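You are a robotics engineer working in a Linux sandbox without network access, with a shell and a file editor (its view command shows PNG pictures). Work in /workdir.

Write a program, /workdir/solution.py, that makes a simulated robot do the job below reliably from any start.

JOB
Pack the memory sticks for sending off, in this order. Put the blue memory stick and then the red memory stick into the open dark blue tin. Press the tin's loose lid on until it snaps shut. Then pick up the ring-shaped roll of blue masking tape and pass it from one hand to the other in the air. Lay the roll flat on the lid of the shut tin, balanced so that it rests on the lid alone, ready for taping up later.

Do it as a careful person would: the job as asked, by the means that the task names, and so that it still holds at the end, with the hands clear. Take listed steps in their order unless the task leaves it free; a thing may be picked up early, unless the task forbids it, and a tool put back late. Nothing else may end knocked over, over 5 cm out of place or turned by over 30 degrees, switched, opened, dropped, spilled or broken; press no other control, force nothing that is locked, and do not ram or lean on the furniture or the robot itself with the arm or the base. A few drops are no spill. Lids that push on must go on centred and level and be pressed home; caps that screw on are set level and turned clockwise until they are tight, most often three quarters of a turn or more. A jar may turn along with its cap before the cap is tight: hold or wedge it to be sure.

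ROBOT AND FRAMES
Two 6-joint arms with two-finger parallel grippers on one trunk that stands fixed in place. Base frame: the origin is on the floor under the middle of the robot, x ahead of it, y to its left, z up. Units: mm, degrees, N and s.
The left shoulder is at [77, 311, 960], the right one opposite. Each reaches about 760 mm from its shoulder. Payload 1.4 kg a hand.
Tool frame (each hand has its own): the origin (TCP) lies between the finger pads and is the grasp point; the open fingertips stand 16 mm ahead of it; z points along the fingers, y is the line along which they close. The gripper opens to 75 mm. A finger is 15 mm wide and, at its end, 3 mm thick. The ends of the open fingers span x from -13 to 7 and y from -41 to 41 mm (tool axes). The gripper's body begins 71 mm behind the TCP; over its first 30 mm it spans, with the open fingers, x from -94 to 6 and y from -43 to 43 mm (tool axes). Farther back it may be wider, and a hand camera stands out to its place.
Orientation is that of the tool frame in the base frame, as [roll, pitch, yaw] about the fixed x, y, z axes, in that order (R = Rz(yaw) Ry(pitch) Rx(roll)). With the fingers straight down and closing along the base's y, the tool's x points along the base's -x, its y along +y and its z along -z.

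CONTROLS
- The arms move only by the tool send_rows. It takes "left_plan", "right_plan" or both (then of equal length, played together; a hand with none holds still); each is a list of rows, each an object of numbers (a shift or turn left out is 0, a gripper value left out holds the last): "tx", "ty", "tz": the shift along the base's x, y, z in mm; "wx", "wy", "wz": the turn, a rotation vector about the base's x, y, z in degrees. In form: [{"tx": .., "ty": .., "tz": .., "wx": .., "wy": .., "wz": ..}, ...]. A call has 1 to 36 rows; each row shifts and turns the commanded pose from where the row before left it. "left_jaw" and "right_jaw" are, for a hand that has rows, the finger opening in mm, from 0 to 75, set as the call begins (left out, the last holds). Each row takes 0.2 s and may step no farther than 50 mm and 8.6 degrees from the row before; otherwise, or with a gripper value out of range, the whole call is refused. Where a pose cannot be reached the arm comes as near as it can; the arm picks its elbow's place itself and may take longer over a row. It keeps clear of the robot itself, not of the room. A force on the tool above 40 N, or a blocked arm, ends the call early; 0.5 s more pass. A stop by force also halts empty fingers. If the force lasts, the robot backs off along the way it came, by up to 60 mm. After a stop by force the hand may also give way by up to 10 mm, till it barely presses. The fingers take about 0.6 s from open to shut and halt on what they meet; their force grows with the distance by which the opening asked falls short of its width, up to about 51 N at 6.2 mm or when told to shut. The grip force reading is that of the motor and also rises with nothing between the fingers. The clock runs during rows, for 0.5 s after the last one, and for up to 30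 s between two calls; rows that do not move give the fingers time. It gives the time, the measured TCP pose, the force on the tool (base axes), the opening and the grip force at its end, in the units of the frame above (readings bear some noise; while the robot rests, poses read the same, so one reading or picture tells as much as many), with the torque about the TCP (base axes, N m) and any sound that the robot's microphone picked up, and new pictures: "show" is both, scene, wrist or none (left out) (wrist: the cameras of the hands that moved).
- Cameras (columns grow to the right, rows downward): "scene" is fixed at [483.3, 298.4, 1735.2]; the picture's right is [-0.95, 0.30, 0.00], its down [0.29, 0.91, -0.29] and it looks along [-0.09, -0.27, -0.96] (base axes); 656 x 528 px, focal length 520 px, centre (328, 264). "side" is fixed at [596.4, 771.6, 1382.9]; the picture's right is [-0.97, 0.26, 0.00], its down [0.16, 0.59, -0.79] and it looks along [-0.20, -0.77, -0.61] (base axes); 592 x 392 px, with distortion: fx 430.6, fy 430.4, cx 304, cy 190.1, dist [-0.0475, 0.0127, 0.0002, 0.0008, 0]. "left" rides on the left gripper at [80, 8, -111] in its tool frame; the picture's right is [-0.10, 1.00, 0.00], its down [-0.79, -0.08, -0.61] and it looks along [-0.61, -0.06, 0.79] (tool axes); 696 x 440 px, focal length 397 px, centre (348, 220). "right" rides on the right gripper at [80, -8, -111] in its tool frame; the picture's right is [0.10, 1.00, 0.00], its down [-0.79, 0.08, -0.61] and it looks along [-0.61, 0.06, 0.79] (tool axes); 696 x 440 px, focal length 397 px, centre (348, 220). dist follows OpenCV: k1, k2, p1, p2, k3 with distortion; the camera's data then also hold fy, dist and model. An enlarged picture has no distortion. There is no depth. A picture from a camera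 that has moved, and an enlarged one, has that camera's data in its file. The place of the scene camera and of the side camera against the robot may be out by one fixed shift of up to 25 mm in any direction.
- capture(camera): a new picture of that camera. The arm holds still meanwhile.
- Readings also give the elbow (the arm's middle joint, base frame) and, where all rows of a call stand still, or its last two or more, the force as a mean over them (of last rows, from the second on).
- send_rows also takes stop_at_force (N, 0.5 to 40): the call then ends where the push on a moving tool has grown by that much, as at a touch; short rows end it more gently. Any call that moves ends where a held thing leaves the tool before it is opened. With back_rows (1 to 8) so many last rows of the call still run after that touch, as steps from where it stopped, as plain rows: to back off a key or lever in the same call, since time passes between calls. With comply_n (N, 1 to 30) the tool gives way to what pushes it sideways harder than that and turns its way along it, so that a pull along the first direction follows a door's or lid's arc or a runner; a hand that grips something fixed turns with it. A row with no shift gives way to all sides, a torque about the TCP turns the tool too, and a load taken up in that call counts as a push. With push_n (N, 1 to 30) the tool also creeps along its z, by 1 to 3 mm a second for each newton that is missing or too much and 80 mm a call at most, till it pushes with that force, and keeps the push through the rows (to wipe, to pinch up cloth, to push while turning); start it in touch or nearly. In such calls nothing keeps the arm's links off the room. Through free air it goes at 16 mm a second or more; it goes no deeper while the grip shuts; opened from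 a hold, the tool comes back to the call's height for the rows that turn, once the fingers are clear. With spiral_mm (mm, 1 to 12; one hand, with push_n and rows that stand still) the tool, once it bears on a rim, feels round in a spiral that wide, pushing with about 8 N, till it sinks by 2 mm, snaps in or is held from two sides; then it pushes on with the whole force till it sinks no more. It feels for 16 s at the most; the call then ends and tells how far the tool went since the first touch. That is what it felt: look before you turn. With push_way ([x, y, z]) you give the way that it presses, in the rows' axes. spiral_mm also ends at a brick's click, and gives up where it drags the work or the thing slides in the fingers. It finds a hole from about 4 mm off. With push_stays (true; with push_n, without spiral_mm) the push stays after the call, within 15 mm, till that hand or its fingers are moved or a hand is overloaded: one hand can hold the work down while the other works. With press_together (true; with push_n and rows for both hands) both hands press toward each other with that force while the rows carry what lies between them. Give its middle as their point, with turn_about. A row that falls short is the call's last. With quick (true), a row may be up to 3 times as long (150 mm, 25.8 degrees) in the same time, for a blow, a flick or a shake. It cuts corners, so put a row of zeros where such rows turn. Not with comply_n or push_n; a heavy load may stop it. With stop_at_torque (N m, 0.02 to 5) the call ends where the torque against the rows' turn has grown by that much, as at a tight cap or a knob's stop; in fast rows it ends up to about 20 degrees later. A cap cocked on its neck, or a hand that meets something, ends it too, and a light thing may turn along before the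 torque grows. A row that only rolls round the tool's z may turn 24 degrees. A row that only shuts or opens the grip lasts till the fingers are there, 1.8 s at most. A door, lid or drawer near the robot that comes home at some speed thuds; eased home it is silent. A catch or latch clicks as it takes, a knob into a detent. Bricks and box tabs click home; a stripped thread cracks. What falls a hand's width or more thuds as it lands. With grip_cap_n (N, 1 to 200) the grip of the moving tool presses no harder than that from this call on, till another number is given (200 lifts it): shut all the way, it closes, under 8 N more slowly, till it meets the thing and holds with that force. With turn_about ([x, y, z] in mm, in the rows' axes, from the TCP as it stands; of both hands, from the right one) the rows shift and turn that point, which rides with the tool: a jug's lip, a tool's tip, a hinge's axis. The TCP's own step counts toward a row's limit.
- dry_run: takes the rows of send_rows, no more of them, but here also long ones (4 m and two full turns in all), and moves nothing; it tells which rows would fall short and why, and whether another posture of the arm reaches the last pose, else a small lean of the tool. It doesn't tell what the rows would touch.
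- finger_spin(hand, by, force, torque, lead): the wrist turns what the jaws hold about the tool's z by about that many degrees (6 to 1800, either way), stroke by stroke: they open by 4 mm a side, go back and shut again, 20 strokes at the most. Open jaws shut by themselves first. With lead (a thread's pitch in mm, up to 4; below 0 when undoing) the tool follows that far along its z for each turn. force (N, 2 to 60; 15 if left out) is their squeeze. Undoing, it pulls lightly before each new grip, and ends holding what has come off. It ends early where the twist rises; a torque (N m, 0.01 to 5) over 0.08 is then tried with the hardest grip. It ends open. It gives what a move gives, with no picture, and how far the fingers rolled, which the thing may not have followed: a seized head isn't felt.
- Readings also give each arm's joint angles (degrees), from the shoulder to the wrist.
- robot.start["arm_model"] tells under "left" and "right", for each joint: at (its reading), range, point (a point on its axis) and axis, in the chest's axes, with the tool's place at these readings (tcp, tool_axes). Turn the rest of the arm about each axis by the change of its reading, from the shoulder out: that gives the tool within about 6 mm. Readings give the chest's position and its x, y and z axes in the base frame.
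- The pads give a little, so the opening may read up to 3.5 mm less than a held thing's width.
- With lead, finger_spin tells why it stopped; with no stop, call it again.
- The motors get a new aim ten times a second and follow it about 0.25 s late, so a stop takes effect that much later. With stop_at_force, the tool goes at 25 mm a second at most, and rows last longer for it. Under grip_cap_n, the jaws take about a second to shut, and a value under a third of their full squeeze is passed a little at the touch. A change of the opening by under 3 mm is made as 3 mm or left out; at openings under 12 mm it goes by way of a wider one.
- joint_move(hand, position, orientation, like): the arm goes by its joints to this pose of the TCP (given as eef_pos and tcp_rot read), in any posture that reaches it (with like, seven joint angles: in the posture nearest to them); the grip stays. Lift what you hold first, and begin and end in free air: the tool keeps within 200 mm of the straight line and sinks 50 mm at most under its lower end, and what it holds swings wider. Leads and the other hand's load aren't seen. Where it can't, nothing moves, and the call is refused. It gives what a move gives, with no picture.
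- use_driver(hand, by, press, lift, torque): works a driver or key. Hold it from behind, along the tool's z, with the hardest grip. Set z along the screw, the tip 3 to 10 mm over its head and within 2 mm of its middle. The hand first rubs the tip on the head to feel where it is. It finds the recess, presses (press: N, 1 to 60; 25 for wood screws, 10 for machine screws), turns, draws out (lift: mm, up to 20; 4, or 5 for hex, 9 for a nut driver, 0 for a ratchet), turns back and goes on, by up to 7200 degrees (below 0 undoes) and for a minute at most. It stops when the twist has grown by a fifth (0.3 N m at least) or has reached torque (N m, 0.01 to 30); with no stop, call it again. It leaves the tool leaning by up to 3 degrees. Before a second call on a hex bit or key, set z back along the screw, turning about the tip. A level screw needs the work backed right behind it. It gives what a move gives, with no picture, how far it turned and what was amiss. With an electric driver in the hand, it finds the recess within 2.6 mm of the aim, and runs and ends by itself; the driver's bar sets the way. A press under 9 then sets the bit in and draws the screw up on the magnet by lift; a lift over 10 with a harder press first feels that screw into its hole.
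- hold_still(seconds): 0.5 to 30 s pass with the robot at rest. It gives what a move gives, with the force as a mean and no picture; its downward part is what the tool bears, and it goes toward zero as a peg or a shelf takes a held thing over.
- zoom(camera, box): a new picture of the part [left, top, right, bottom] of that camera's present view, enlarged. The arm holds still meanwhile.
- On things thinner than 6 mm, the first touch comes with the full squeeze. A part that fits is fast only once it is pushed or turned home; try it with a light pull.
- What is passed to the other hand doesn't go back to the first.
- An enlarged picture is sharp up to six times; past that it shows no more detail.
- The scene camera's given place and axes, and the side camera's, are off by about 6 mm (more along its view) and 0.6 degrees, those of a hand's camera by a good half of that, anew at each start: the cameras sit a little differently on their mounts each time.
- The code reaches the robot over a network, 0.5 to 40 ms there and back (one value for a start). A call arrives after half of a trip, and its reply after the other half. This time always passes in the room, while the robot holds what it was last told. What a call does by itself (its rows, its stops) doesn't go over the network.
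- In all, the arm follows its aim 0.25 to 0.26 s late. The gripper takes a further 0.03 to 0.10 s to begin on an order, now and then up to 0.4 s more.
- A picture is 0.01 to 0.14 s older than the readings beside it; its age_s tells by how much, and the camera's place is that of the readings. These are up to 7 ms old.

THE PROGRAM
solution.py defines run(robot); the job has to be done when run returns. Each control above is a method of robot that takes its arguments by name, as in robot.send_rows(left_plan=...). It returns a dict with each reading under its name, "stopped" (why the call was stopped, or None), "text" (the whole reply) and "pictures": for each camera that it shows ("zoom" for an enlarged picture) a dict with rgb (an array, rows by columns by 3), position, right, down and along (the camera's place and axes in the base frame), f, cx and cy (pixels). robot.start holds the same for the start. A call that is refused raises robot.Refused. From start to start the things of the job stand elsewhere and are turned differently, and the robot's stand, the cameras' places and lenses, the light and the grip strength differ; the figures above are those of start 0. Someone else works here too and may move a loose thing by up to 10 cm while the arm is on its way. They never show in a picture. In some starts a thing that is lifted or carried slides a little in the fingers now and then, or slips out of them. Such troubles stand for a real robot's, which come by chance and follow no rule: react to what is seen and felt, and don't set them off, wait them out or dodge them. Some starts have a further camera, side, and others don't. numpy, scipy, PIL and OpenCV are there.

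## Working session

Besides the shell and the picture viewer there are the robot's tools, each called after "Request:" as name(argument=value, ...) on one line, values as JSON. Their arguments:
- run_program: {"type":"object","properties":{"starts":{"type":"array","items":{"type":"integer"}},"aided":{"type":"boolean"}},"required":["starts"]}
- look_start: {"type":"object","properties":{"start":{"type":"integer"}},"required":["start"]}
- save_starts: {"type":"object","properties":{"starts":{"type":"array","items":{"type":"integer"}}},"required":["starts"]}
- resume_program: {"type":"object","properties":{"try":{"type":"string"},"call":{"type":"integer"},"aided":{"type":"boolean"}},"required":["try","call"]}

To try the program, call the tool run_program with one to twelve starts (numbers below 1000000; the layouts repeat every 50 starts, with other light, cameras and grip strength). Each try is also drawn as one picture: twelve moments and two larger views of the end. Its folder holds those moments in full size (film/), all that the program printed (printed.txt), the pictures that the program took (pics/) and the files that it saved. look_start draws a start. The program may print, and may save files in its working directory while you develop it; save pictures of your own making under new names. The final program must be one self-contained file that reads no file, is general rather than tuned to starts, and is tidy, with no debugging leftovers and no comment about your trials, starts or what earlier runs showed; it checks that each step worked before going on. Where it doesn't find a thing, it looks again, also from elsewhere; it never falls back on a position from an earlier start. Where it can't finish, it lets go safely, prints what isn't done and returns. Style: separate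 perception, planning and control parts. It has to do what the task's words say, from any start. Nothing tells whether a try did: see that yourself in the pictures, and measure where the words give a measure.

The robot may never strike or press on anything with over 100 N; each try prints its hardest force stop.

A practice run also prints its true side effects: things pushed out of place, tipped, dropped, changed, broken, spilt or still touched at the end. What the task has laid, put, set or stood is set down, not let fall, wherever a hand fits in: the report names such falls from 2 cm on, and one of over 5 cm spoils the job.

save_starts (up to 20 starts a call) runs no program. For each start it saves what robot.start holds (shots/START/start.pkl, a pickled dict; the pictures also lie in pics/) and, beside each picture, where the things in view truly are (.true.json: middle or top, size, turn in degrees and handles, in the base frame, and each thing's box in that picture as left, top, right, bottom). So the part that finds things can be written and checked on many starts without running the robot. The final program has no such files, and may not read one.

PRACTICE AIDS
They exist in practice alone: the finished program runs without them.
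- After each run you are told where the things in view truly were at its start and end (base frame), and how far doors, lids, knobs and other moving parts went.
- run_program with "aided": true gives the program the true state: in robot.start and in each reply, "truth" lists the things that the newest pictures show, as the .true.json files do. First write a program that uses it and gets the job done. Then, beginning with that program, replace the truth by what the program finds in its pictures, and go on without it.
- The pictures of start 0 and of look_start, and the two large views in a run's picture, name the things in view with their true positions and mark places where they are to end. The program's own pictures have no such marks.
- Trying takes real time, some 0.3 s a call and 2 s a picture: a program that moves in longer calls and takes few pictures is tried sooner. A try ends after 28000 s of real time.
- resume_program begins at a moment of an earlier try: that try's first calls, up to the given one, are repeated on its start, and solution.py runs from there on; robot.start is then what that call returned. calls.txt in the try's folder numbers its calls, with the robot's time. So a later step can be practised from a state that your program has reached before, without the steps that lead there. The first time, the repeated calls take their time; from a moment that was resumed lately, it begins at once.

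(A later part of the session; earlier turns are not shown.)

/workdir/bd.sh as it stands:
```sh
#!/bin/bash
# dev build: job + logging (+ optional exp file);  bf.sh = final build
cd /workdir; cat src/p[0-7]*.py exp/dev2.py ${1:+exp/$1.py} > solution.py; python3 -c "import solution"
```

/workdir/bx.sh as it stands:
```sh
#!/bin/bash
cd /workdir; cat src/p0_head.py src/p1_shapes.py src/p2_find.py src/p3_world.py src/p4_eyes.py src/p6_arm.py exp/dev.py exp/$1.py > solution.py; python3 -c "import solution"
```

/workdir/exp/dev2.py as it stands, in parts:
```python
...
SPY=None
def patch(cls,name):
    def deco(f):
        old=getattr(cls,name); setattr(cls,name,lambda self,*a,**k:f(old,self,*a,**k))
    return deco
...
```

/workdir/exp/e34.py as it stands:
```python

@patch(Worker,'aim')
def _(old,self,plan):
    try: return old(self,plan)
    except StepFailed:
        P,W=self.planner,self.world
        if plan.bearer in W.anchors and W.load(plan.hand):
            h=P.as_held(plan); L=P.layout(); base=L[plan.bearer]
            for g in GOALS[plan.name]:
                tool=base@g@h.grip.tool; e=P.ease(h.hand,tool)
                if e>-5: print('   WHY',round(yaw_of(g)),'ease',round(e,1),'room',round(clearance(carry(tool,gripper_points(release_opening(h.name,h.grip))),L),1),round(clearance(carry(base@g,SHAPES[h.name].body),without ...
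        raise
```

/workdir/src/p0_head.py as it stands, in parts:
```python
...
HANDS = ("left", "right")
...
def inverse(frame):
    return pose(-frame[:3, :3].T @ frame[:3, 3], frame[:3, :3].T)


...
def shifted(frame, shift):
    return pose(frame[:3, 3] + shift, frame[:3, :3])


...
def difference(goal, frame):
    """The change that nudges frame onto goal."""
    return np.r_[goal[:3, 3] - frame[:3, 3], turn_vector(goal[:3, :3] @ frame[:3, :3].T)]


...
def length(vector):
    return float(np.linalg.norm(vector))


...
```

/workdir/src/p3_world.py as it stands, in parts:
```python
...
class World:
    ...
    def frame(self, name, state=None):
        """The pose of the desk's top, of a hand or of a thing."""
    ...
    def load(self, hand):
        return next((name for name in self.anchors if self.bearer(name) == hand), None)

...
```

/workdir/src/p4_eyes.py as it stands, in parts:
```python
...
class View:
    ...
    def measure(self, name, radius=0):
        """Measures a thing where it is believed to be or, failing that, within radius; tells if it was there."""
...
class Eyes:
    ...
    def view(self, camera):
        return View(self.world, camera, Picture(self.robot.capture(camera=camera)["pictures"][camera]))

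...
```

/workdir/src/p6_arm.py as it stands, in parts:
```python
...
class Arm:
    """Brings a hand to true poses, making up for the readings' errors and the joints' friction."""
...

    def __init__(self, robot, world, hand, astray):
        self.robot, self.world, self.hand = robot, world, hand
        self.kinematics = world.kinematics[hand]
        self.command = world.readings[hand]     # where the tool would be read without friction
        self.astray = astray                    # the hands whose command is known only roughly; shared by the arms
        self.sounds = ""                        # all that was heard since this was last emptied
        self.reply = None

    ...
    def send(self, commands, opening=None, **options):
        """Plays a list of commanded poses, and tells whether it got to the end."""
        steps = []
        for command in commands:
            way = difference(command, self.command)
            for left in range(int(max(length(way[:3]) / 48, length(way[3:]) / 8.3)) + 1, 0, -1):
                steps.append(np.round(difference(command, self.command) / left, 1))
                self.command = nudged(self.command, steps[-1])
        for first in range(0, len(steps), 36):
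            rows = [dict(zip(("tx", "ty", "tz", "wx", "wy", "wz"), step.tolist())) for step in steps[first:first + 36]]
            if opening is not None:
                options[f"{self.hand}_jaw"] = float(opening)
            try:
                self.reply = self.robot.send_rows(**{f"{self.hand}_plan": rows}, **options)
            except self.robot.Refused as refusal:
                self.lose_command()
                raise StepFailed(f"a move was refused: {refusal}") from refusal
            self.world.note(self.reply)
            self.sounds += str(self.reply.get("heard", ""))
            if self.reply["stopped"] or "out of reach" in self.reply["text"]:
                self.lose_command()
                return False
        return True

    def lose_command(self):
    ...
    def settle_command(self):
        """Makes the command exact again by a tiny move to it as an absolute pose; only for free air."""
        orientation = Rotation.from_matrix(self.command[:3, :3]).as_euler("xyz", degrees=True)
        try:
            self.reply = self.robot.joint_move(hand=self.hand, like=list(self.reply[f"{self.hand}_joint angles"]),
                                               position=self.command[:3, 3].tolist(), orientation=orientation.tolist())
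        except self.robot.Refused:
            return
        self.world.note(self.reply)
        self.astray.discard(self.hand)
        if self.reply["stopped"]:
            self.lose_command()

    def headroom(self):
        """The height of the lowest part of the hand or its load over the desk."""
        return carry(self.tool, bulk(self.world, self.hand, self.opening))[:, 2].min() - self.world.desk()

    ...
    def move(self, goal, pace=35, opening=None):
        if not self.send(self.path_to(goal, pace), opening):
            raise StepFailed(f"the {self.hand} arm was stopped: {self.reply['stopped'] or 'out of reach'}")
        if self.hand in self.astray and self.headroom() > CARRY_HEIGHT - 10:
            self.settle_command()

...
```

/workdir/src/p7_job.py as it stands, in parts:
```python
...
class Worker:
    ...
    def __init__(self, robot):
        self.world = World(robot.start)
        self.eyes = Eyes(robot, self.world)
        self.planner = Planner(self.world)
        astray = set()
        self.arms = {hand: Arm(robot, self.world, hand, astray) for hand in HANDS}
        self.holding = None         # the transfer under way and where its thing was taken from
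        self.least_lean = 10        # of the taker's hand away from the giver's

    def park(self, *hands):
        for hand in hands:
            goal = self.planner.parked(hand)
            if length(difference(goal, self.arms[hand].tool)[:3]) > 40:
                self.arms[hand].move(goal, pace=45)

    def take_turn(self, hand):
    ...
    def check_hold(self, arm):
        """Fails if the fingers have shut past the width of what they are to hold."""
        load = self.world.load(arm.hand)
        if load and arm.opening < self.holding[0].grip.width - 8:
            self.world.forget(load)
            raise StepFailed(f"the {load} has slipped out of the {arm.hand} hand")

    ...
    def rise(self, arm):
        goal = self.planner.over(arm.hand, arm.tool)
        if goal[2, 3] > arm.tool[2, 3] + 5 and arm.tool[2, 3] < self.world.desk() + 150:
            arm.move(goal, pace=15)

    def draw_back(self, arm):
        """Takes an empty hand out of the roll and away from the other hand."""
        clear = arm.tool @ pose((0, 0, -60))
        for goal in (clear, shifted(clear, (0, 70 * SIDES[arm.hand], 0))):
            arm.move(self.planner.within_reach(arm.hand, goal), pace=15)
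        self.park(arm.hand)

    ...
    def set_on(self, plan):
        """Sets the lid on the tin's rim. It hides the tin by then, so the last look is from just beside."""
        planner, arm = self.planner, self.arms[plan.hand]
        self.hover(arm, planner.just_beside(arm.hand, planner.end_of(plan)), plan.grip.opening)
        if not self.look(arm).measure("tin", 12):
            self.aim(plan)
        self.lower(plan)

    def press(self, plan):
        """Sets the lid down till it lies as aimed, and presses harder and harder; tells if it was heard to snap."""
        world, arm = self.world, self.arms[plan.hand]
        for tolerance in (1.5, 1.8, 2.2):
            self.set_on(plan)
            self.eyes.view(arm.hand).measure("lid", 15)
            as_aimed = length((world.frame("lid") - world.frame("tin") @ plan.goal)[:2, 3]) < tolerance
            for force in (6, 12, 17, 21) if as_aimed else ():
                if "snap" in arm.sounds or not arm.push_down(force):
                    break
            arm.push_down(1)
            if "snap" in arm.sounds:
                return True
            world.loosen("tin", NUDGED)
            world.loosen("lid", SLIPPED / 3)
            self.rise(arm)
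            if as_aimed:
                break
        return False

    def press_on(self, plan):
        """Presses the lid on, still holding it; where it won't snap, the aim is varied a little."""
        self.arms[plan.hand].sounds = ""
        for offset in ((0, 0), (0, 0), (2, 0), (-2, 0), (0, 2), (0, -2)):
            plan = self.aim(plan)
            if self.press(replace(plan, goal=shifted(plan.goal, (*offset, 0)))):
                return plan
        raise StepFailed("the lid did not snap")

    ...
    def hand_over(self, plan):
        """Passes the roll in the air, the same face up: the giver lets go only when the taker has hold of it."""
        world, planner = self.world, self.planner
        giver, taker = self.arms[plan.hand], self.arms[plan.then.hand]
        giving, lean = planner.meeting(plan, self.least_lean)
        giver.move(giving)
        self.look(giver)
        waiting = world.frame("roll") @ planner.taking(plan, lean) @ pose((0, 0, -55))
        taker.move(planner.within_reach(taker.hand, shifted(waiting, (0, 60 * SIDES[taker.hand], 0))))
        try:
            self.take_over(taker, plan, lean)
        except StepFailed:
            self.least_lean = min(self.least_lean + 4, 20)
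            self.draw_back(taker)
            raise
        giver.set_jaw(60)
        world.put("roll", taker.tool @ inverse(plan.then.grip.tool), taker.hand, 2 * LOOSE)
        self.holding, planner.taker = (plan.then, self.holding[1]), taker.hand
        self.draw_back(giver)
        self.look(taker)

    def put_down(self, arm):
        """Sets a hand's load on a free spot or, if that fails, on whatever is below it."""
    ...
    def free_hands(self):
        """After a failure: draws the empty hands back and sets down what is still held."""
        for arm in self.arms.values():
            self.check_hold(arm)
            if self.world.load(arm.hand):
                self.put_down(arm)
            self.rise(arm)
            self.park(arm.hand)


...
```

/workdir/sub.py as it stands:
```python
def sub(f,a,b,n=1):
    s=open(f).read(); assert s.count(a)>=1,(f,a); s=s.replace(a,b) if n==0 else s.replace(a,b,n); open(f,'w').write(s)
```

```bash
cd /workdir && cat > /tmp/ed.py <<'E'
from sub import sub
A='src/p6_arm.py'; J='src/p7_job.py'
sub(A,'''    def __init__(self, robot, world, hand, astray):
        self.robot, self.world, self.hand = robot, world, hand
''','''    def __init__(self, robot, world, hand, on_stop):
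        self.robot, self.world, self.hand, self.on_stop = robot, world, hand, on_stop
''')
sub(A,'''        self.astray = astray                    # the hands whose command is known only roughly; shared by the arms
''','''        self.astray = False                     # whether that is known only roughly
''')
sub(A,'''                self.lose_command()
                raise''','''                self.on_stop()
                raise''')
sub(A,'''                self.lose_command()
                return False
        return True

    def lose_command(self):
        """A stop shifts the commands of both arms by some millimetres."""
        self.command = self.world.readings[self.hand]
        self.astray.update(HANDS)
''','''                self.on_stop()
                return False
        return True
''')
sub(A,'''        self.astray.discard(self.hand)
        if self.reply["stopped"]:
            self.lose_command()
''','''        self.astray = False
        if self.reply["stopped"]:
            self.on_stop()
''')
sub(A,'if self.hand in self.astray and self.headroom()','if self.astray and self.headroom()')
sub(J,'''        astray = set()
        self.arms = {hand: Arm(robot, self.world, hand, astray) for hand in HANDS}
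''','''        self.arms = {hand: Arm(robot, self.world, hand, self.note_stop) for hand in HANDS}
''')
sub(J,'''        self.least_lean = 10        # of the taker's hand away from the giver's
''','''        self.least_lean = 10        # of the taker's hand away from the giver's
        self.lid_lead = np.zeros(3)     # makes up for the way the hand yields as the lid meets the rim

    def note_stop(self):
        """A stop resets the commands of both arms to about where they are."""
        for hand, arm in self.arms.items():
            arm.command, arm.astray = self.world.readings[hand], True
''')
sub(J,'''        self.holding = None         # the transfer under way and where its thing was taken from
        self.least_lean = 10        # of''','''        self.holding = None             # the transfer under way and where its thing was taken from
        self.least_lean = 10            # of''')
sub(J,'''            self.set_on(plan)
            self.eyes.view(arm.hand).measure("lid", 15)
            as_aimed = length((world.frame("lid") - world.frame("tin") @ plan.goal)[:2, 3]) < tolerance
''','''            self.set_on(replace(plan, goal=shifted(plan.goal, self.lid_lead)))
            self.eyes.view(arm.hand).measure("lid", 15)
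            miss = (inverse(world.frame("tin")) @ world.frame("lid") - plan.goal)[:3, 3] * (1, 1, 0)
            self.lid_lead = np.clip(self.lid_lead - 0.5 * miss, -4, 4)
            as_aimed = length(miss) < tolerance
''')
sub(J,'''        self.arms[plan.hand].sounds = ""
''','''        self.arms[plan.hand].sounds, self.lid_lead = "", np.zeros(3)
''')
sub(J,'''            self.least_lean = min(self.least_lean + 4, 20)
            self.draw_back(taker)
''','''            self.least_lean = min(self.least_lean + 4, 20)
''')
sub(J,'''        """After a failure: draws the empty hands back and sets down what is still held."""
        for arm in self.arms.values():
            self.check_hold(arm)
            if self.world.load(arm.hand):
                self.put_down(arm)
            self.rise(arm)
''','''        """After a failure: draws the empty hands back, and then sets down what is still held."""
        for arm in sorted(self.arms.values(), key=lambda arm: bool(self.world.load(arm.hand))):
            self.check_hold(arm)
            if self.world.load(arm.hand):
                self.put_down(arm)
            elif length(difference(*map(self.world.tool, HANDS))[:3]) < 200:
                self.draw_back(arm)
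            self.rise(arm)
''')
E
PYTHONPATH=. python3 /tmp/ed.py && awk 'length>120' src/*.py; cat exp/e34.py > exp/e39.py && cat >> exp/e39.py <<'E'

INJ={'n':None,'done':False}
@patch(Planner,'meeting')
def _(old,self,*a):
    if not INJ['done']: INJ['n']=0
    return old(self,*a)
@patch(Arm,'send')
def _(old,self,commands,opening=None,**o):
    if INJ['n'] is not None and not INJ['done'] and length(difference(commands[-1],self.command)[:3])>15:
        INJ['n']+=1
        at=int(np.random.default_rng(int(abs(SPY.start['pictures']['scene']['position'][0])*100)).choice([2,3,4,5,5,6,6,6,7,8]))
        if INJ['n']==at:
            INJ['done']=True; o['stop_at_force']=0.5; print('Trouble INJECT',at,SPY.n,self.hand,self.world.load(self.hand))
    return old(self,commands,opening,**o)
@patch(Arm,'settle_command')
def _(old,self):
    a=self.world.readings[self.hand]; old(self); print('Trouble settle',SPY.n,difference(self.world.readings[self.hand],a)[:3])
E
./bd.sh e39
```

```text
(no output)
```

Request:
run_program(starts=[2826,2309,75,68,4126,4219,4307,4437,4531,4622], aided=true)

```text
start 2826: the program ran to its end; ended at 338 s after 190 calls; force stops 0; side effects: none; picture: runs/038_start2826/film.png
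truly, at the start (base frame, mm): memory stick middle [450.0, 48.0, 754.0], turned 0.0 degrees; tin middle [355.0, -107.0, 758.0], turned -70.0 degrees; memory stick middle [460.0, -312.0, 754.0], turned 0.0 degrees; masking tape middle [362.0, 176.0, 762.0], turned 8.0 degrees; tin lid middle [460.0, -230.0, 751.0], turned 0.0 degrees; memory card middle [620.0, 417.0, 772.0], turned -90.0 degrees; memory card middle [620.0, 383.0, 772.0], turned -90.0 degrees; memory card middle [620.0, 451.0, 772.0], turned -90.0 degrees; memory card middle [620.0, 349.0, 772.0], turned -90.0 degrees; card rack middle [620.0, 400.0, 759.0], turned -90.0 degrees; patch lead plug middle [635.0, -50.0, 756.0], turned -112.0 degrees; recorder power switch middle [652.0, 272.0, 792.0], slid to 0.0 (shut 0.0, open 8.0); field recorder record key middle [650.0, 228.0, 790.0], slid to -0.0 (shut 0.0, open 2.0); drive rack middle [630.0, 630.0, 764.0], turned 0.0 degrees
truly, at the end (base frame, mm): memory stick middle [344.0, -108.0, 758.0], turned 20.0 degrees; tin middle [356.0, -100.0, 758.0], turned -70.0 degrees; memory stick middle [369.0, -96.0, 758.0], turned 20.0 degrees; masking tape middle [356.0, -104.0, 783.0], turned 134.0 degrees; tin lid middle [356.0, -100.0, 769.0], turned 110.0 degrees; memory card middle [620.0, 451.0, 772.0], turned -90.0 degrees; memory card middle [620.0, 417.0, 772.0], turned -90.0 degrees; memory card middle [620.0, 383.0, 772.0], turned -90.0 degrees; card rack middle [620.0, 400.0, 759.0], turned -90.0 degrees; memory card middle [620.0, 349.0, 772.0], turned -90.0 degrees
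truly, parts that move: recorder power switch slides from 0 (shut) to 8 (open) mm: 0 at the start, 0 to 0 on the way, 0 at the end; field recorder record key slides from 0 (shut) to 2 (open) mm: -0 at the start, -0 to -0 on the way, -0 at the end; top pedestal drawer slides from 0 (shut) to 455 (open) mm: 0 at the start, 0 to 0 on the way, 0 at the end; field recorder stop key slides from 0 (shut) to 2 (open) mm: -0 at the start, -0 to -0 on the way, -0 at the end; recorder level wheel turns from 0 (shut) to 270 (open) degrees: 135 at the start, 135 to 135 on the way, 135 at the end; middle pedestal drawer slides from 0 (shut) to 455 (open) mm: 0 at the start, 0 to 0 on the way, 0 at the end; test key slides from 0 (shut) to 2 (open) mm: -0 at the start, -0 to -0 on the way, -0 at the end
Trouble: the blue stick is not under the hand.
Trouble INJECT 6 150 left None
Trouble: the left arm was stopped: stopped in row 2 (left hand): the force on the tool changed by as much as was asked; the commanded pose now lies onTrouble settle 153 [-0.5  0.   0.2]
Trouble settle 157 [ 0.8 -0.6  0.9]
END calls 190 clock 338.5 real 537

start 2309: the program ran to its end; ended at 258 s after 159 calls; force stops 0; side effects: none; picture: runs/038_start2309/film.png
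truly, at the start (base frame, mm): memory stick middle [500.0, 48.0, 754.0], turned 0.0 degrees; tin middle [391.0, -154.0, 758.0], turned 47.0 degrees; memory stick middle [510.0, -312.0, 754.0], turned 0.0 degrees; masking tape middle [540.0, 186.0, 762.0], turned 102.0 degrees; tin lid middle [510.0, -230.0, 751.0], turned 0.0 degrees; memory card middle [670.0, 417.0, 772.0], turned -90.0 degrees; memory card middle [670.0, 451.0, 772.0], turned -90.0 degrees; memory card middle [670.0, 383.0, 772.0], turned -90.0 degrees; memory card middle [670.0, 349.0, 772.0], turned -90.0 degrees; card rack middle [670.0, 400.0, 759.0], turned -90.0 degrees; solid state drive middle [644.0, 630.0, 808.0], turned -90.0 degrees
truly, at the end (base frame, mm): memory stick middle [386.0, -147.0, 758.0], turned -43.0 degrees; tin middle [392.0, -153.0, 758.0], turned 47.0 degrees; memory stick middle [399.0, -163.0, 758.0], turned -43.0 degrees; masking tape middle [387.0, -156.0, 783.0], turned 105.0 degrees; tin lid middle [392.0, -153.0, 769.0], turned 46.0 degrees
truly, parts that move: top pedestal drawer slides from 0 (shut) to 455 (open) mm: 0 at the start, 0 to 0 on the way, 0 at the end; field recorder stop key slides from 0 (shut) to 2 (open) mm: -0 at the start, -0 to -0 on the way, -0 at the end; recorder level wheel turns from 0 (shut) to 270 (open) degrees: 135 at the start, 135 to 135 on the way, 135 at the end; field recorder record key slides from 0 (shut) to 2 (open) mm: -0 at the start, -0 to -0 on the way, -0 at the end; recorder power switch slides from 0 (shut) to 8 (open) mm: 0 at the start, 0 to 0 on the way, 0 at the end; middle pedestal drawer slides from 0 (shut) to 455 (open) mm: 0 at the start, 0 to 0 on the way, 0 at the end; erase key slides from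 0 (shut) to 2 (open) mm: -0 at the start, -0 to -0 on the way, -0 at the end
Trouble INJECT 6 116 left None
Trouble: the left arm was stopped: stopped in row 1 (left hand): the force on the tool changed by as much as was asked; the commanded pose now lies onTrouble settle 119 [-1.8  1.3 -1.1]
Trouble settle 123 [1.6 0.9 2.4]
END calls 159 clock 257.9 real 397

start 75: the program ran to its end; ended at 326 s after 187 calls; force stops 0; side effects: none; picture: runs/038_start75/film.png
truly, at the start (base frame, mm): memory stick middle [500.0, 98.0, 754.0], turned 0.0 degrees; tin middle [541.0, -39.0, 758.0], turned 116.0 degrees; memory stick middle [510.0, -262.0, 754.0], turned 0.0 degrees; masking tape middle [420.0, 268.0, 762.0], turned 66.0 degrees; tin lid middle [510.0, -180.0, 751.0], turned 0.0 degrees
truly, at the end (base frame, mm): memory stick middle [516.0, -32.0, 758.0], turned 27.0 degrees; tin middle [504.0, -35.0, 758.0], turned 117.0 degrees; memory stick middle [493.0, -42.0, 758.0], turned 27.0 degrees; masking tape middle [505.0, -42.0, 783.0], turned 56.0 degrees; tin lid middle [504.0, -35.0, 769.0], turned 116.0 degrees
truly, parts that move: recorder level wheel turns from 0 (shut) to 270 (open) degrees: 135 at the start, 135 to 135 on the way, 135 at the end; top pedestal drawer slides from 0 (shut) to 455 (open) mm: 0 at the start, 0 to 0 on the way, 0 at the end; field recorder stop key slides from 0 (shut) to 2 (open) mm: -0 at the start, -0 to -0 on the way, -0 at the end; field recorder record key slides from 0 (shut) to 2 (open) mm: -0 at the start, -0 to -0 on the way, -0 at the end; recorder power switch slides from 0 (shut) to 8 (open) mm: 0 at the start, 0 to 0 on the way, 0 at the end; test key slides from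 0 (shut) to 2 (open) mm: -0 at the start, -0 to -0 on the way, -0 at the end; middle pedestal drawer slides from 0 (shut) to 455 (open) mm: 0 at the start, 0 to 0 on the way, 0 at the end; tester switch turns from -12 (shut) to 12 (open) degrees: -12 at the start, -12 to -12 on the way, -12 at the end
Trouble: the red stick is not under the hand.
Trouble INJECT 6 144 left None
Trouble: the left arm was stopped: stopped in row 1 (left hand): the force on the tool changed by as much as was asked; the commanded pose now lies onTrouble settle 147 [-0.1 -0.1  5.1]
Trouble settle 151 [-0.8  0.1  1.5]
END calls 187 clock 325.8 real 508

start 68: the program ran to its end; ended at 342 s after 192 calls; force stops 0; side effects: none; picture: runs/038_start68/film.png
truly, at the start (base frame, mm): memory stick middle [550.0, 148.0, 754.0], turned 0.0 degrees; tin middle [562.0, 57.0, 758.0], turned 162.0 degrees; memory stick middle [560.0, -212.0, 754.0], turned 0.0 degrees; masking tape middle [568.0, 340.0, 762.0], turned -105.0 degrees; tin lid middle [560.0, -130.0, 751.0], turned 0.0 degrees
truly, at the end (base frame, mm): memory stick middle [472.0, 55.0, 758.0], turned -107.0 degrees; tin middle [468.0, 43.0, 758.0], turned 164.0 degrees; memory stick middle [465.0, 29.0, 758.0], turned 73.0 degrees; masking tape middle [469.0, 39.0, 783.0], turned -100.0 degrees; tin lid middle [468.0, 43.0, 769.0], turned -16.0 degrees
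truly, parts that move: field recorder stop key slides from 0 (shut) to 2 (open) mm: -0 at the start, -0 to -0 on the way, -0 at the end; recorder level wheel turns from 0 (shut) to 270 (open) degrees: 135 at the start, 135 to 135 on the way, 135 at the end; field recorder record key slides from 0 (shut) to 2 (open) mm: -0 at the start, -0 to -0 on the way, -0 at the end; recorder power switch slides from 0 (shut) to 8 (open) mm: 0 at the start, 0 to 0 on the way, 0 at the end; top pedestal drawer slides from 0 (shut) to 455 (open) mm: 0 at the start, 0 to 0 on the way, 0 at the end; middle pedestal drawer slides from 0 (shut) to 455 (open) mm: 0 at the start, 0 to 0 on the way, 0 at the end
Trouble: the tin is not under the hand.
Trouble INJECT 6 145 left None
Trouble: the left arm was stopped: stopped in row 1 (left hand): the force on the tool changed by as much as was asked; the commanded pose now lies onTrouble settle 148 [-0.3 -0.7  0.5]
Trouble settle 152 [-0.3  0.7  1.6]
END calls 192 clock 342.5 real 544

start 4126: the program ran to its end; ended at 286 s after 158 calls; force stops 0; side effects: none; picture: runs/038_start4126/film.png
truly, at the start (base frame, mm): memory stick middle [450.0, 48.0, 754.0], turned 0.0 degrees; tin middle [355.0, -107.0, 758.0], turned -70.0 degrees; memory stick middle [460.0, -312.0, 754.0], turned 0.0 degrees; masking tape middle [362.0, 176.0, 762.0], turned 8.0 degrees; tin lid middle [460.0, -230.0, 751.0], turned 0.0 degrees; patch lead plug middle [635.0, -50.0, 756.0], turned -112.0 degrees; memory card middle [620.0, 417.0, 772.0], turned -90.0 degrees; memory card middle [620.0, 383.0, 772.0], turned -90.0 degrees; memory card middle [620.0, 451.0, 772.0], turned -90.0 degrees; memory card middle [620.0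, 349.0, 772.0], turned -90.0 degrees; card rack middle [620.0, 400.0, 759.0], turned -90.0 degrees; microfibre cloth middle [736.0, -334.0, 753.0], its own corners [[566.0, -500.0, 753.0], [890.0, -502.0, 753.0], [898.0, -179.0, 754.0], [575.0, -177.0, 753.0]], 100% lying open; recorder power switch middle [652.0, 272.0, 792.0], slid to 0.0 (shut 0.0, open 8.0); patch lead plug middle [635.0, 60.0, 756.0], turned 112.0 degrees; patch lead middle [674.0, 7.0, 753.0]
truly, at the end (base frame, mm): memory stick middle [343.0, -108.0, 758.0], turned 20.0 degrees; tin middle [356.0, -102.0, 758.0], turned -70.0 degrees; memory stick middle [366.0, -101.0, 758.0], turned 20.0 degrees; masking tape middle [353.0, -106.0, 783.0], turned 29.0 degrees; tin lid middle [356.0, -102.0, 769.0], turned 110.0 degrees
truly, parts that move: recorder power switch slides from 0 (shut) to 8 (open) mm: 0 at the start, 0 to 0 on the way, 0 at the end; top pedestal drawer slides from 0 (shut) to 455 (open) mm: 0 at the start, 0 to 0 on the way, 0 at the end; recorder level wheel turns from 0 (shut) to 270 (open) degrees: 135 at the start, 135 to 135 on the way, 135 at the end; field recorder stop key slides from 0 (shut) to 2 (open) mm: -0 at the start, -0 to -0 on the way, -0 at the end; field recorder record key slides from 0 (shut) to 2 (open) mm: -0 at the start, -0 to -0 on the way, -0 at the end; tester switch turns from -12 (shut) to 12 (open) degrees: -12 at the start, -12 to -12 on the way, -12 at the end; test key slides from 0 (shut) to 2 (open) mm: -0 at the start, -0 to -0 on the way, -0 at the end
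Trouble INJECT 5 103 right None
Trouble: the right arm was stopped: stopped in row 1 (right hand): the force on the tool changed by as much as was asked; the commanded pose now lies Trouble settle 106 [ 1.  -0.6  2.5]
Trouble settle 110 [-1.4  0.5  1. ]
END calls 158 clock 285.5 real 460

start 4219: the program ran to its end; ended at 525 s after 352 calls; force stops 0; side effects: travel tin tipped; travel tin/cap on the floor; travel tin was pushed out of place; picture: runs/038_start4219/film.png
truly, at the start (base frame, mm): memory stick middle [450.0, 98.0, 754.0], turned 0.0 degrees; tin middle [356.0, 19.0, 758.0], turned -167.0 degrees; memory stick middle [460.0, -262.0, 754.0], turned 0.0 degrees; masking tape middle [465.0, 327.0, 762.0], turned -156.0 degrees; tin lid middle [460.0, -180.0, 751.0], turned 0.0 degrees; patch lead plug middle [635.0, 0.0, 756.0], turned -112.0 degrees; memory card middle [620.0, 467.0, 772.0], turned -90.0 degrees; memory card middle [620.0, 501.0, 772.0], turned -90.0 degrees; memory card middle [620.0, 433.0, 772.0], turned -90.0 degrees; memory card middle [620.0, 399.0, 772.0], turned -90.0 degrees; card rack middle [620.0, 450.0, 759.0], turned -90.0 degrees; patch lead plug middle [635.0, 110.0, 756.0], turned 112.0 degrees; patch lead middle [674.0, 57.0, 753.0]
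truly, at the end (base frame, mm): tin middle [335.0, 130.0, 30.0], turned -141.0 degrees; masking tape middle [385.0, 144.0, 762.0], turned 178.0 degrees; tin lid middle [328.0, 138.0, 31.0], turned 39.0 degrees; memory card middle [620.0, 433.0, 772.0], turned -90.0 degrees; memory card middle [620.0, 399.0, 772.0], turned -90.0 degrees; card rack middle [620.0, 450.0, 759.0], turned -90.0 degrees
truly, parts that move: field recorder stop key slides from 0 (shut) to 2 (open) mm: -0 at the start, -0 to -0 on the way, -0 at the end; recorder level wheel turns from 0 (shut) to 270 (open) degrees: 135 at the start, 135 to 135 on the way, 135 at the end; field recorder record key slides from 0 (shut) to 2 (open) mm: -0 at the start, -0 to -0 on the way, -0 at the end; recorder power switch slides from 0 (shut) to 8 (open) mm: 0 at the start, 0 to 0 on the way, 0 at the end; top pedestal drawer slides from 0 (shut) to 455 (open) mm: 0 at the start, 0 to 0 on the way, 0 at the end; middle pedestal drawer slides from 0 (shut) to 455 (open) mm: 0 at the start, 0 to 0 on the way, 0 at the end; test key slides from 0 (shut) to 2 (open) mm: -0 at the start, -0 to -0 on the way, -0 at the end
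Trouble INJECT 5 100 right None
Trouble: the right arm was stopped: stopped in row 2 (right hand): the force on the tool changed by as much as was asked; the commanded pose now lies Trouble settle 103 [0.2 0.  1.4]
Trouble settle 107 [-1.5  0.1  0.1]
Trouble: the shut tin is not where it was.
Trouble: the right hand met something on its way down.
Trouble settle 162 [1.6 0.2 1.5]
Trouble settle 175 [ 0.7 -0.3 -0.5]
Trouble: not found: shut tin.
Trouble: not found: shut tin.
Trouble: not found: shut tin.
Trouble: not found: shut tin.
Trouble: not found: shut tin.
Trouble: not found: shut tin.
Trouble: not found: shut tin.
Trouble: not found: shut tin.
Trouble: not found: shut tin.
Not done: passing the roll over and laying it on the lid.
END calls 352 clock 524.7 real 868

start 4307: the program ran to its end; ended at 290 s after 168 calls; force stops 0; side effects: none; picture: runs/038_start4307/film.png
truly, at the start (base frame, mm): memory stick middle [450.0, 98.0, 754.0], turned 0.0 degrees; tin middle [385.0, -93.0, 758.0], turned -99.0 degrees; memory stick middle [460.0, -262.0, 754.0], turned 0.0 degrees; masking tape middle [507.0, 247.0, 762.0], turned -43.0 degrees; tin lid middle [460.0, -180.0, 751.0], turned 0.0 degrees; patch lead plug middle [635.0, 0.0, 756.0], turned -112.0 degrees; memory card middle [620.0, 433.0, 772.0], turned -90.0 degrees; memory card middle [620.0, 467.0, 772.0], turned -90.0 degrees; memory card middle [620.0, 399.0, 772.0], turned -90.0 degrees; memory card middle [620.0, 501.0, 772.0], turned -90.0 degrees; card rack middle [620.0, 450.0, 759.0], turned -90.0 degrees; recorder power switch middle [652.0, 322.0, 792.0], slid to 0.0 (shut 0.0, open 8.0)
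truly, at the end (base frame, mm): memory stick middle [375.0, -90.0, 758.0], turned -9.0 degrees; tin middle [387.0, -88.0, 758.0], turned -98.0 degrees; memory stick middle [395.0, -95.0, 758.0], turned -9.0 degrees; masking tape middle [386.0, -91.0, 783.0], turned -25.0 degrees; tin lid middle [387.0, -88.0, 769.0], turned 81.0 degrees; memory card middle [620.0, 433.0, 772.0], turned -90.0 degrees; memory card middle [620.0, 399.0, 772.0], turned -90.0 degrees; card rack middle [620.0, 450.0, 759.0], turned -90.0 degrees
truly, parts that move: recorder power switch slides from 0 (shut) to 8 (open) mm: 0 at the start, 0 to 0 on the way, 0 at the end; top pedestal drawer slides from 0 (shut) to 455 (open) mm: 0 at the start, 0 to 0 on the way, 0 at the end; recorder level wheel turns from 0 (shut) to 270 (open) degrees: 135 at the start, 135 to 135 on the way, 135 at the end; field recorder stop key slides from 0 (shut) to 2 (open) mm: -0 at the start, -0 to -0 on the way, -0 at the end; field recorder record key slides from 0 (shut) to 2 (open) mm: -0 at the start, -0 to -0 on the way, -0 at the end; test key slides from 0 (shut) to 2 (open) mm: -0 at the start, -0 to -0 on the way, -0 at the end
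Trouble INJECT 6 110 right None
Trouble: the right arm was stopped: stopped in row 1 (right hand): the force on the tool changed by as much as was asked; the commanded pose now lies Trouble settle 113 [-1.1  0.   4. ]
Trouble settle 117 [0.3 0.3 0.1]
END calls 168 clock 290.2 real 497

start 4437: the program ran to its end; ended at 280 s after 161 calls; force stops 0; side effects: none; picture: runs/038_start4437/film.png
truly, at the start (base frame, mm): memory stick middle [500.0, 98.0, 754.0], turned 0.0 degrees; tin middle [426.0, -41.0, 758.0], turned 51.0 degrees; memory stick middle [510.0, -262.0, 754.0], turned 0.0 degrees; masking tape middle [415.0, 247.0, 762.0], turned 92.0 degrees; tin lid middle [510.0, -180.0, 751.0], turned 0.0 degrees; memory card middle [670.0, 467.0, 772.0], turned -90.0 degrees; memory card middle [670.0, 433.0, 772.0], turned -90.0 degrees; memory card middle [670.0, 501.0, 772.0], turned -90.0 degrees; memory card middle [670.0, 399.0, 772.0], turned -90.0 degrees; card rack middle [670.0, 450.0, 759.0], turned -90.0 degrees
truly, at the end (base frame, mm): memory stick middle [417.0, -36.0, 758.0], turned -39.0 degrees; tin middle [426.0, -43.0, 758.0], turned 50.0 degrees; memory stick middle [437.0, -47.0, 758.0], turned -41.0 degrees; masking tape middle [426.0, -44.0, 783.0], turned 94.0 degrees; tin lid middle [426.0, -43.0, 769.0], turned 51.0 degrees
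truly, parts that move: top pedestal drawer slides from 0 (shut) to 455 (open) mm: 0 at the start, 0 to 0 on the way, 0 at the end; recorder level wheel turns from 0 (shut) to 270 (open) degrees: 135 at the start, 135 to 135 on the way, 135 at the end; field recorder stop key slides from 0 (shut) to 2 (open) mm: -0 at the start, -0 to -0 on the way, -0 at the end; field recorder record key slides from 0 (shut) to 2 (open) mm: -0 at the start, -0 to -0 on the way, -0 at the end; recorder power switch slides from 0 (shut) to 8 (open) mm: 0 at the start, 0 to 0 on the way, 0 at the end
Trouble: the red stick is not under the hand.
Trouble INJECT 7 118 left None
Trouble: the left arm was stopped: stopped in row 1 (left hand): the force on the tool changed by as much as was asked; the commanded pose now lies onTrouble settle 121 [ 0.8 -0.6  1.1]
Trouble settle 125 [-0.2 -0.8  0.3]
END calls 161 clock 279.7 real 449

start 4531: the program ran to its end; ended at 273 s after 163 calls; force stops 0; side effects: none; picture: runs/038_start4531/film.png
truly, at the start (base frame, mm): memory stick middle [450.0, 98.0, 754.0], turned 0.0 degrees; tin middle [404.0, -75.0, 758.0], turned 30.0 degrees; memory stick middle [460.0, -262.0, 754.0], turned 0.0 degrees; masking tape middle [450.0, 342.0, 762.0], turned 86.0 degrees; tin lid middle [460.0, -180.0, 751.0], turned 0.0 degrees; patch lead plug middle [635.0, 110.0, 756.0], turned 112.0 degrees; field recorder stop key middle [650.0, 246.0, 790.0], slid to -0.0 (shut 0.0, open 2.0); patch lead plug middle [635.0, 0.0, 756.0], turned -112.0 degrees; field recorder record key middle [650.0, 278.0, 790.0], slid to -0.0 (shut 0.0, open 2.0); recorder level wheel middle [670.0, 216.0, 771.0], turned to 135.0 degrees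 (shut 0.0, open 270.0); recorder power switch middle [652.0, 322.0, 792.0], slid to 0.0 (shut 0.0, open 8.0); patch lead middle [674.0, 57.0, 753.0]; memory card middle [620.0, 399.0, 772.0], turned -90.0 degrees
truly, at the end (base frame, mm): memory stick middle [395.0, -64.0, 758.0], turned -61.0 degrees; tin middle [402.0, -76.0, 758.0], turned 30.0 degrees; memory stick middle [408.0, -88.0, 758.0], turned 120.0 degrees; masking tape middle [404.0, -77.0, 783.0], turned 115.0 degrees; tin lid middle [402.0, -76.0, 769.0], turned 30.0 degrees; memory card middle [620.0, 467.0, 772.0], turned -90.0 degrees; memory card middle [620.0, 433.0, 772.0], turned -90.0 degrees; memory card middle [620.0, 501.0, 772.0], turned -90.0 degrees; memory card middle [620.0, 399.0, 772.0], turned -90.0 degrees; card rack middle [620.0, 450.0, 759.0], turned -90.0 degrees; solid state drive middle [594.0, 680.0, 808.0], turned -90.0 degrees
truly, parts that move: field recorder stop key slides from 0 (shut) to 2 (open) mm: -0 at the start, -0 to -0 on the way, -0 at the end; field recorder record key slides from 0 (shut) to 2 (open) mm: -0 at the start, -0 to -0 on the way, -0 at the end; recorder level wheel turns from 0 (shut) to 270 (open) degrees: 135 at the start, 135 to 135 on the way, 135 at the end; recorder power switch slides from 0 (shut) to 8 (open) mm: 0 at the start, 0 to 0 on the way, 0 at the end; top pedestal drawer slides from 0 (shut) to 455 (open) mm: 0 at the start, 0 to 0 on the way, 0 at the end; test key slides from 0 (shut) to 2 (open) mm: -0 at the start, -0 to -0 on the way, -0 at the end
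Trouble INJECT 3 102 right None
Trouble: the right arm was stopped: stopped in row 2 (right hand): the force on the tool changed by as much as was asked; the commanded pose now lies Trouble settle 105 [0. 0. 0.]
Trouble settle 109 [0.1 0.4 1.1]
END calls 163 clock 272.7 real 461

start 4622: the program ran to its end; ended at 262 s after 148 calls; force stops 0; side effects: none; picture: runs/038_start4622/film.png
truly, at the start (base frame, mm): memory stick middle [500.0, 98.0, 754.0], turned 0.0 degrees; tin middle [397.0, 2.0, 758.0], turned -141.0 degrees; memory stick middle [510.0, -262.0, 754.0], turned 0.0 degrees; masking tape middle [423.0, 316.0, 762.0], turned 164.0 degrees; tin lid middle [510.0, -180.0, 751.0], turned 0.0 degrees; patch lead plug middle [685.0, 0.0, 756.0], turned -112.0 degrees
truly, at the end (base frame, mm): memory stick middle [397.0, 22.0, 758.0], turned -51.0 degrees; tin middle [405.0, 12.0, 758.0], turned -141.0 degrees; memory stick middle [413.0, 2.0, 758.0], turned 129.0 degrees; masking tape middle [396.0, 0.0, 783.0], turned -156.0 degrees; tin lid middle [405.0, 12.0, 769.0], turned 40.0 degrees
truly, parts that move: top pedestal drawer slides from 0 (shut) to 455 (open) mm: 0 at the start, 0 to 0 on the way, 0 at the end; field recorder stop key slides from 0 (shut) to 2 (open) mm: -0 at the start, -0 to -0 on the way, -0 at the end; recorder level wheel turns from 0 (shut) to 270 (open) degrees: 135 at the start, 135 to 135 on the way, 135 at the end; field recorder record key slides from 0 (shut) to 2 (open) mm: -0 at the start, -0 to -0 on the way, -0 at the end; recorder power switch slides from 0 (shut) to 8 (open) mm: 0 at the start, 0 to 0 on the way, 0 at the end; middle pedestal drawer slides from 0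 (shut) to 455 (open) mm: 0 at the start, 0 to 0 on the way, 0 at the end
Trouble INJECT 2 87 right None
Trouble: the right arm was stopped: stopped in row 1 (right hand): the force on the tool changed by as much as was asked; the commanded pose now lies Trouble settle 90 [-0.7  0.7  1. ]
Trouble settle 118 [ 0.   0.  -0.1]
END calls 148 clock 262.2 real 452
```

```bash
cd /workdir; ls; ls runs | tail -30; cat o.sh; wc -l src/*
```

```text
bd.sh
bf.sh
bx.sh
camfits.pkl
camfits2.pkl
exp
final_v1.py
lg.py
lim.pkl
o.sh
pics
rp.py
runs
shots
solution.py
src
src_bak4
src_bak5
src_bak6
src_bak7
src_bak8
start0
sub.py
summ.py
t1.py
t10.py
t11.py
t12.py
t13.py
t14.py
t15.py
t16.py
t17.py
t18.py
t19.py
t2.py
t20.py
t21.py
t22.py
t23.py
t24.py
t25.py
t26.py
t27.py
t28.py
t29.py
t3.py
t30.py
t31.py
t32.py
t33.py
t34.py
t35.py
t36.py
t37.py
t38.py
t39.py
t4.py
t40.py
t41.py
t42.py
t43.py
t44.py
t45.py
t46.py
t47.py
t48.py
t5.py
t6.py
t7.py
t8.py
t9.py
tau.py
tau2.py
tr.py
trail.py
035_start1604
035_start1705
035_start1806
035_start1907
035_start2008
035_start6519
035_start7620
036_start1
037_start2309
037_start2410
037_start2511
037_start2612
037_start2713
037_start2826
037_start2927
037_start3028
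037_start3129
037_start3230
037_start3334
037_start7620
038_start2309
038_start2826
038_start4126
038_start4219
038_start4307
038_start4437
038_start4531
038_start4622
038_start68
038_start75
#!/bin/bash
# o.sh run pattern before after : context of a pattern in the dev log
grep -v "fingers NO" runs/$1/out.txt | sed -E 's/( [01]\.[0-9]{2}\/[0-9]+){3}(( [01]\.[0-9]{2}\/[0-9]+)+)/&/; s/([01]\.[0-9]{2})\/[0-9]+ ([01]\.)/\1 \2/g; s/([01]\.[0-9]{2})\/[0-9]+ ([01]\.)/\1 \2/g; s/  +/ /g' | cut -c1-170 | grep -B${3:-8} -A${4:-0} -E "${2:-Trouble}"
  182 src/p0_head.py
  243 src/p1_shapes.py
  106 src/p2_find.py
  250 src/p3_world.py
  214 src/p4_eyes.py
  355 src/p5_plan.py
  111 src/p6_arm.py
  392 src/p7_job.py
 1853 total
```

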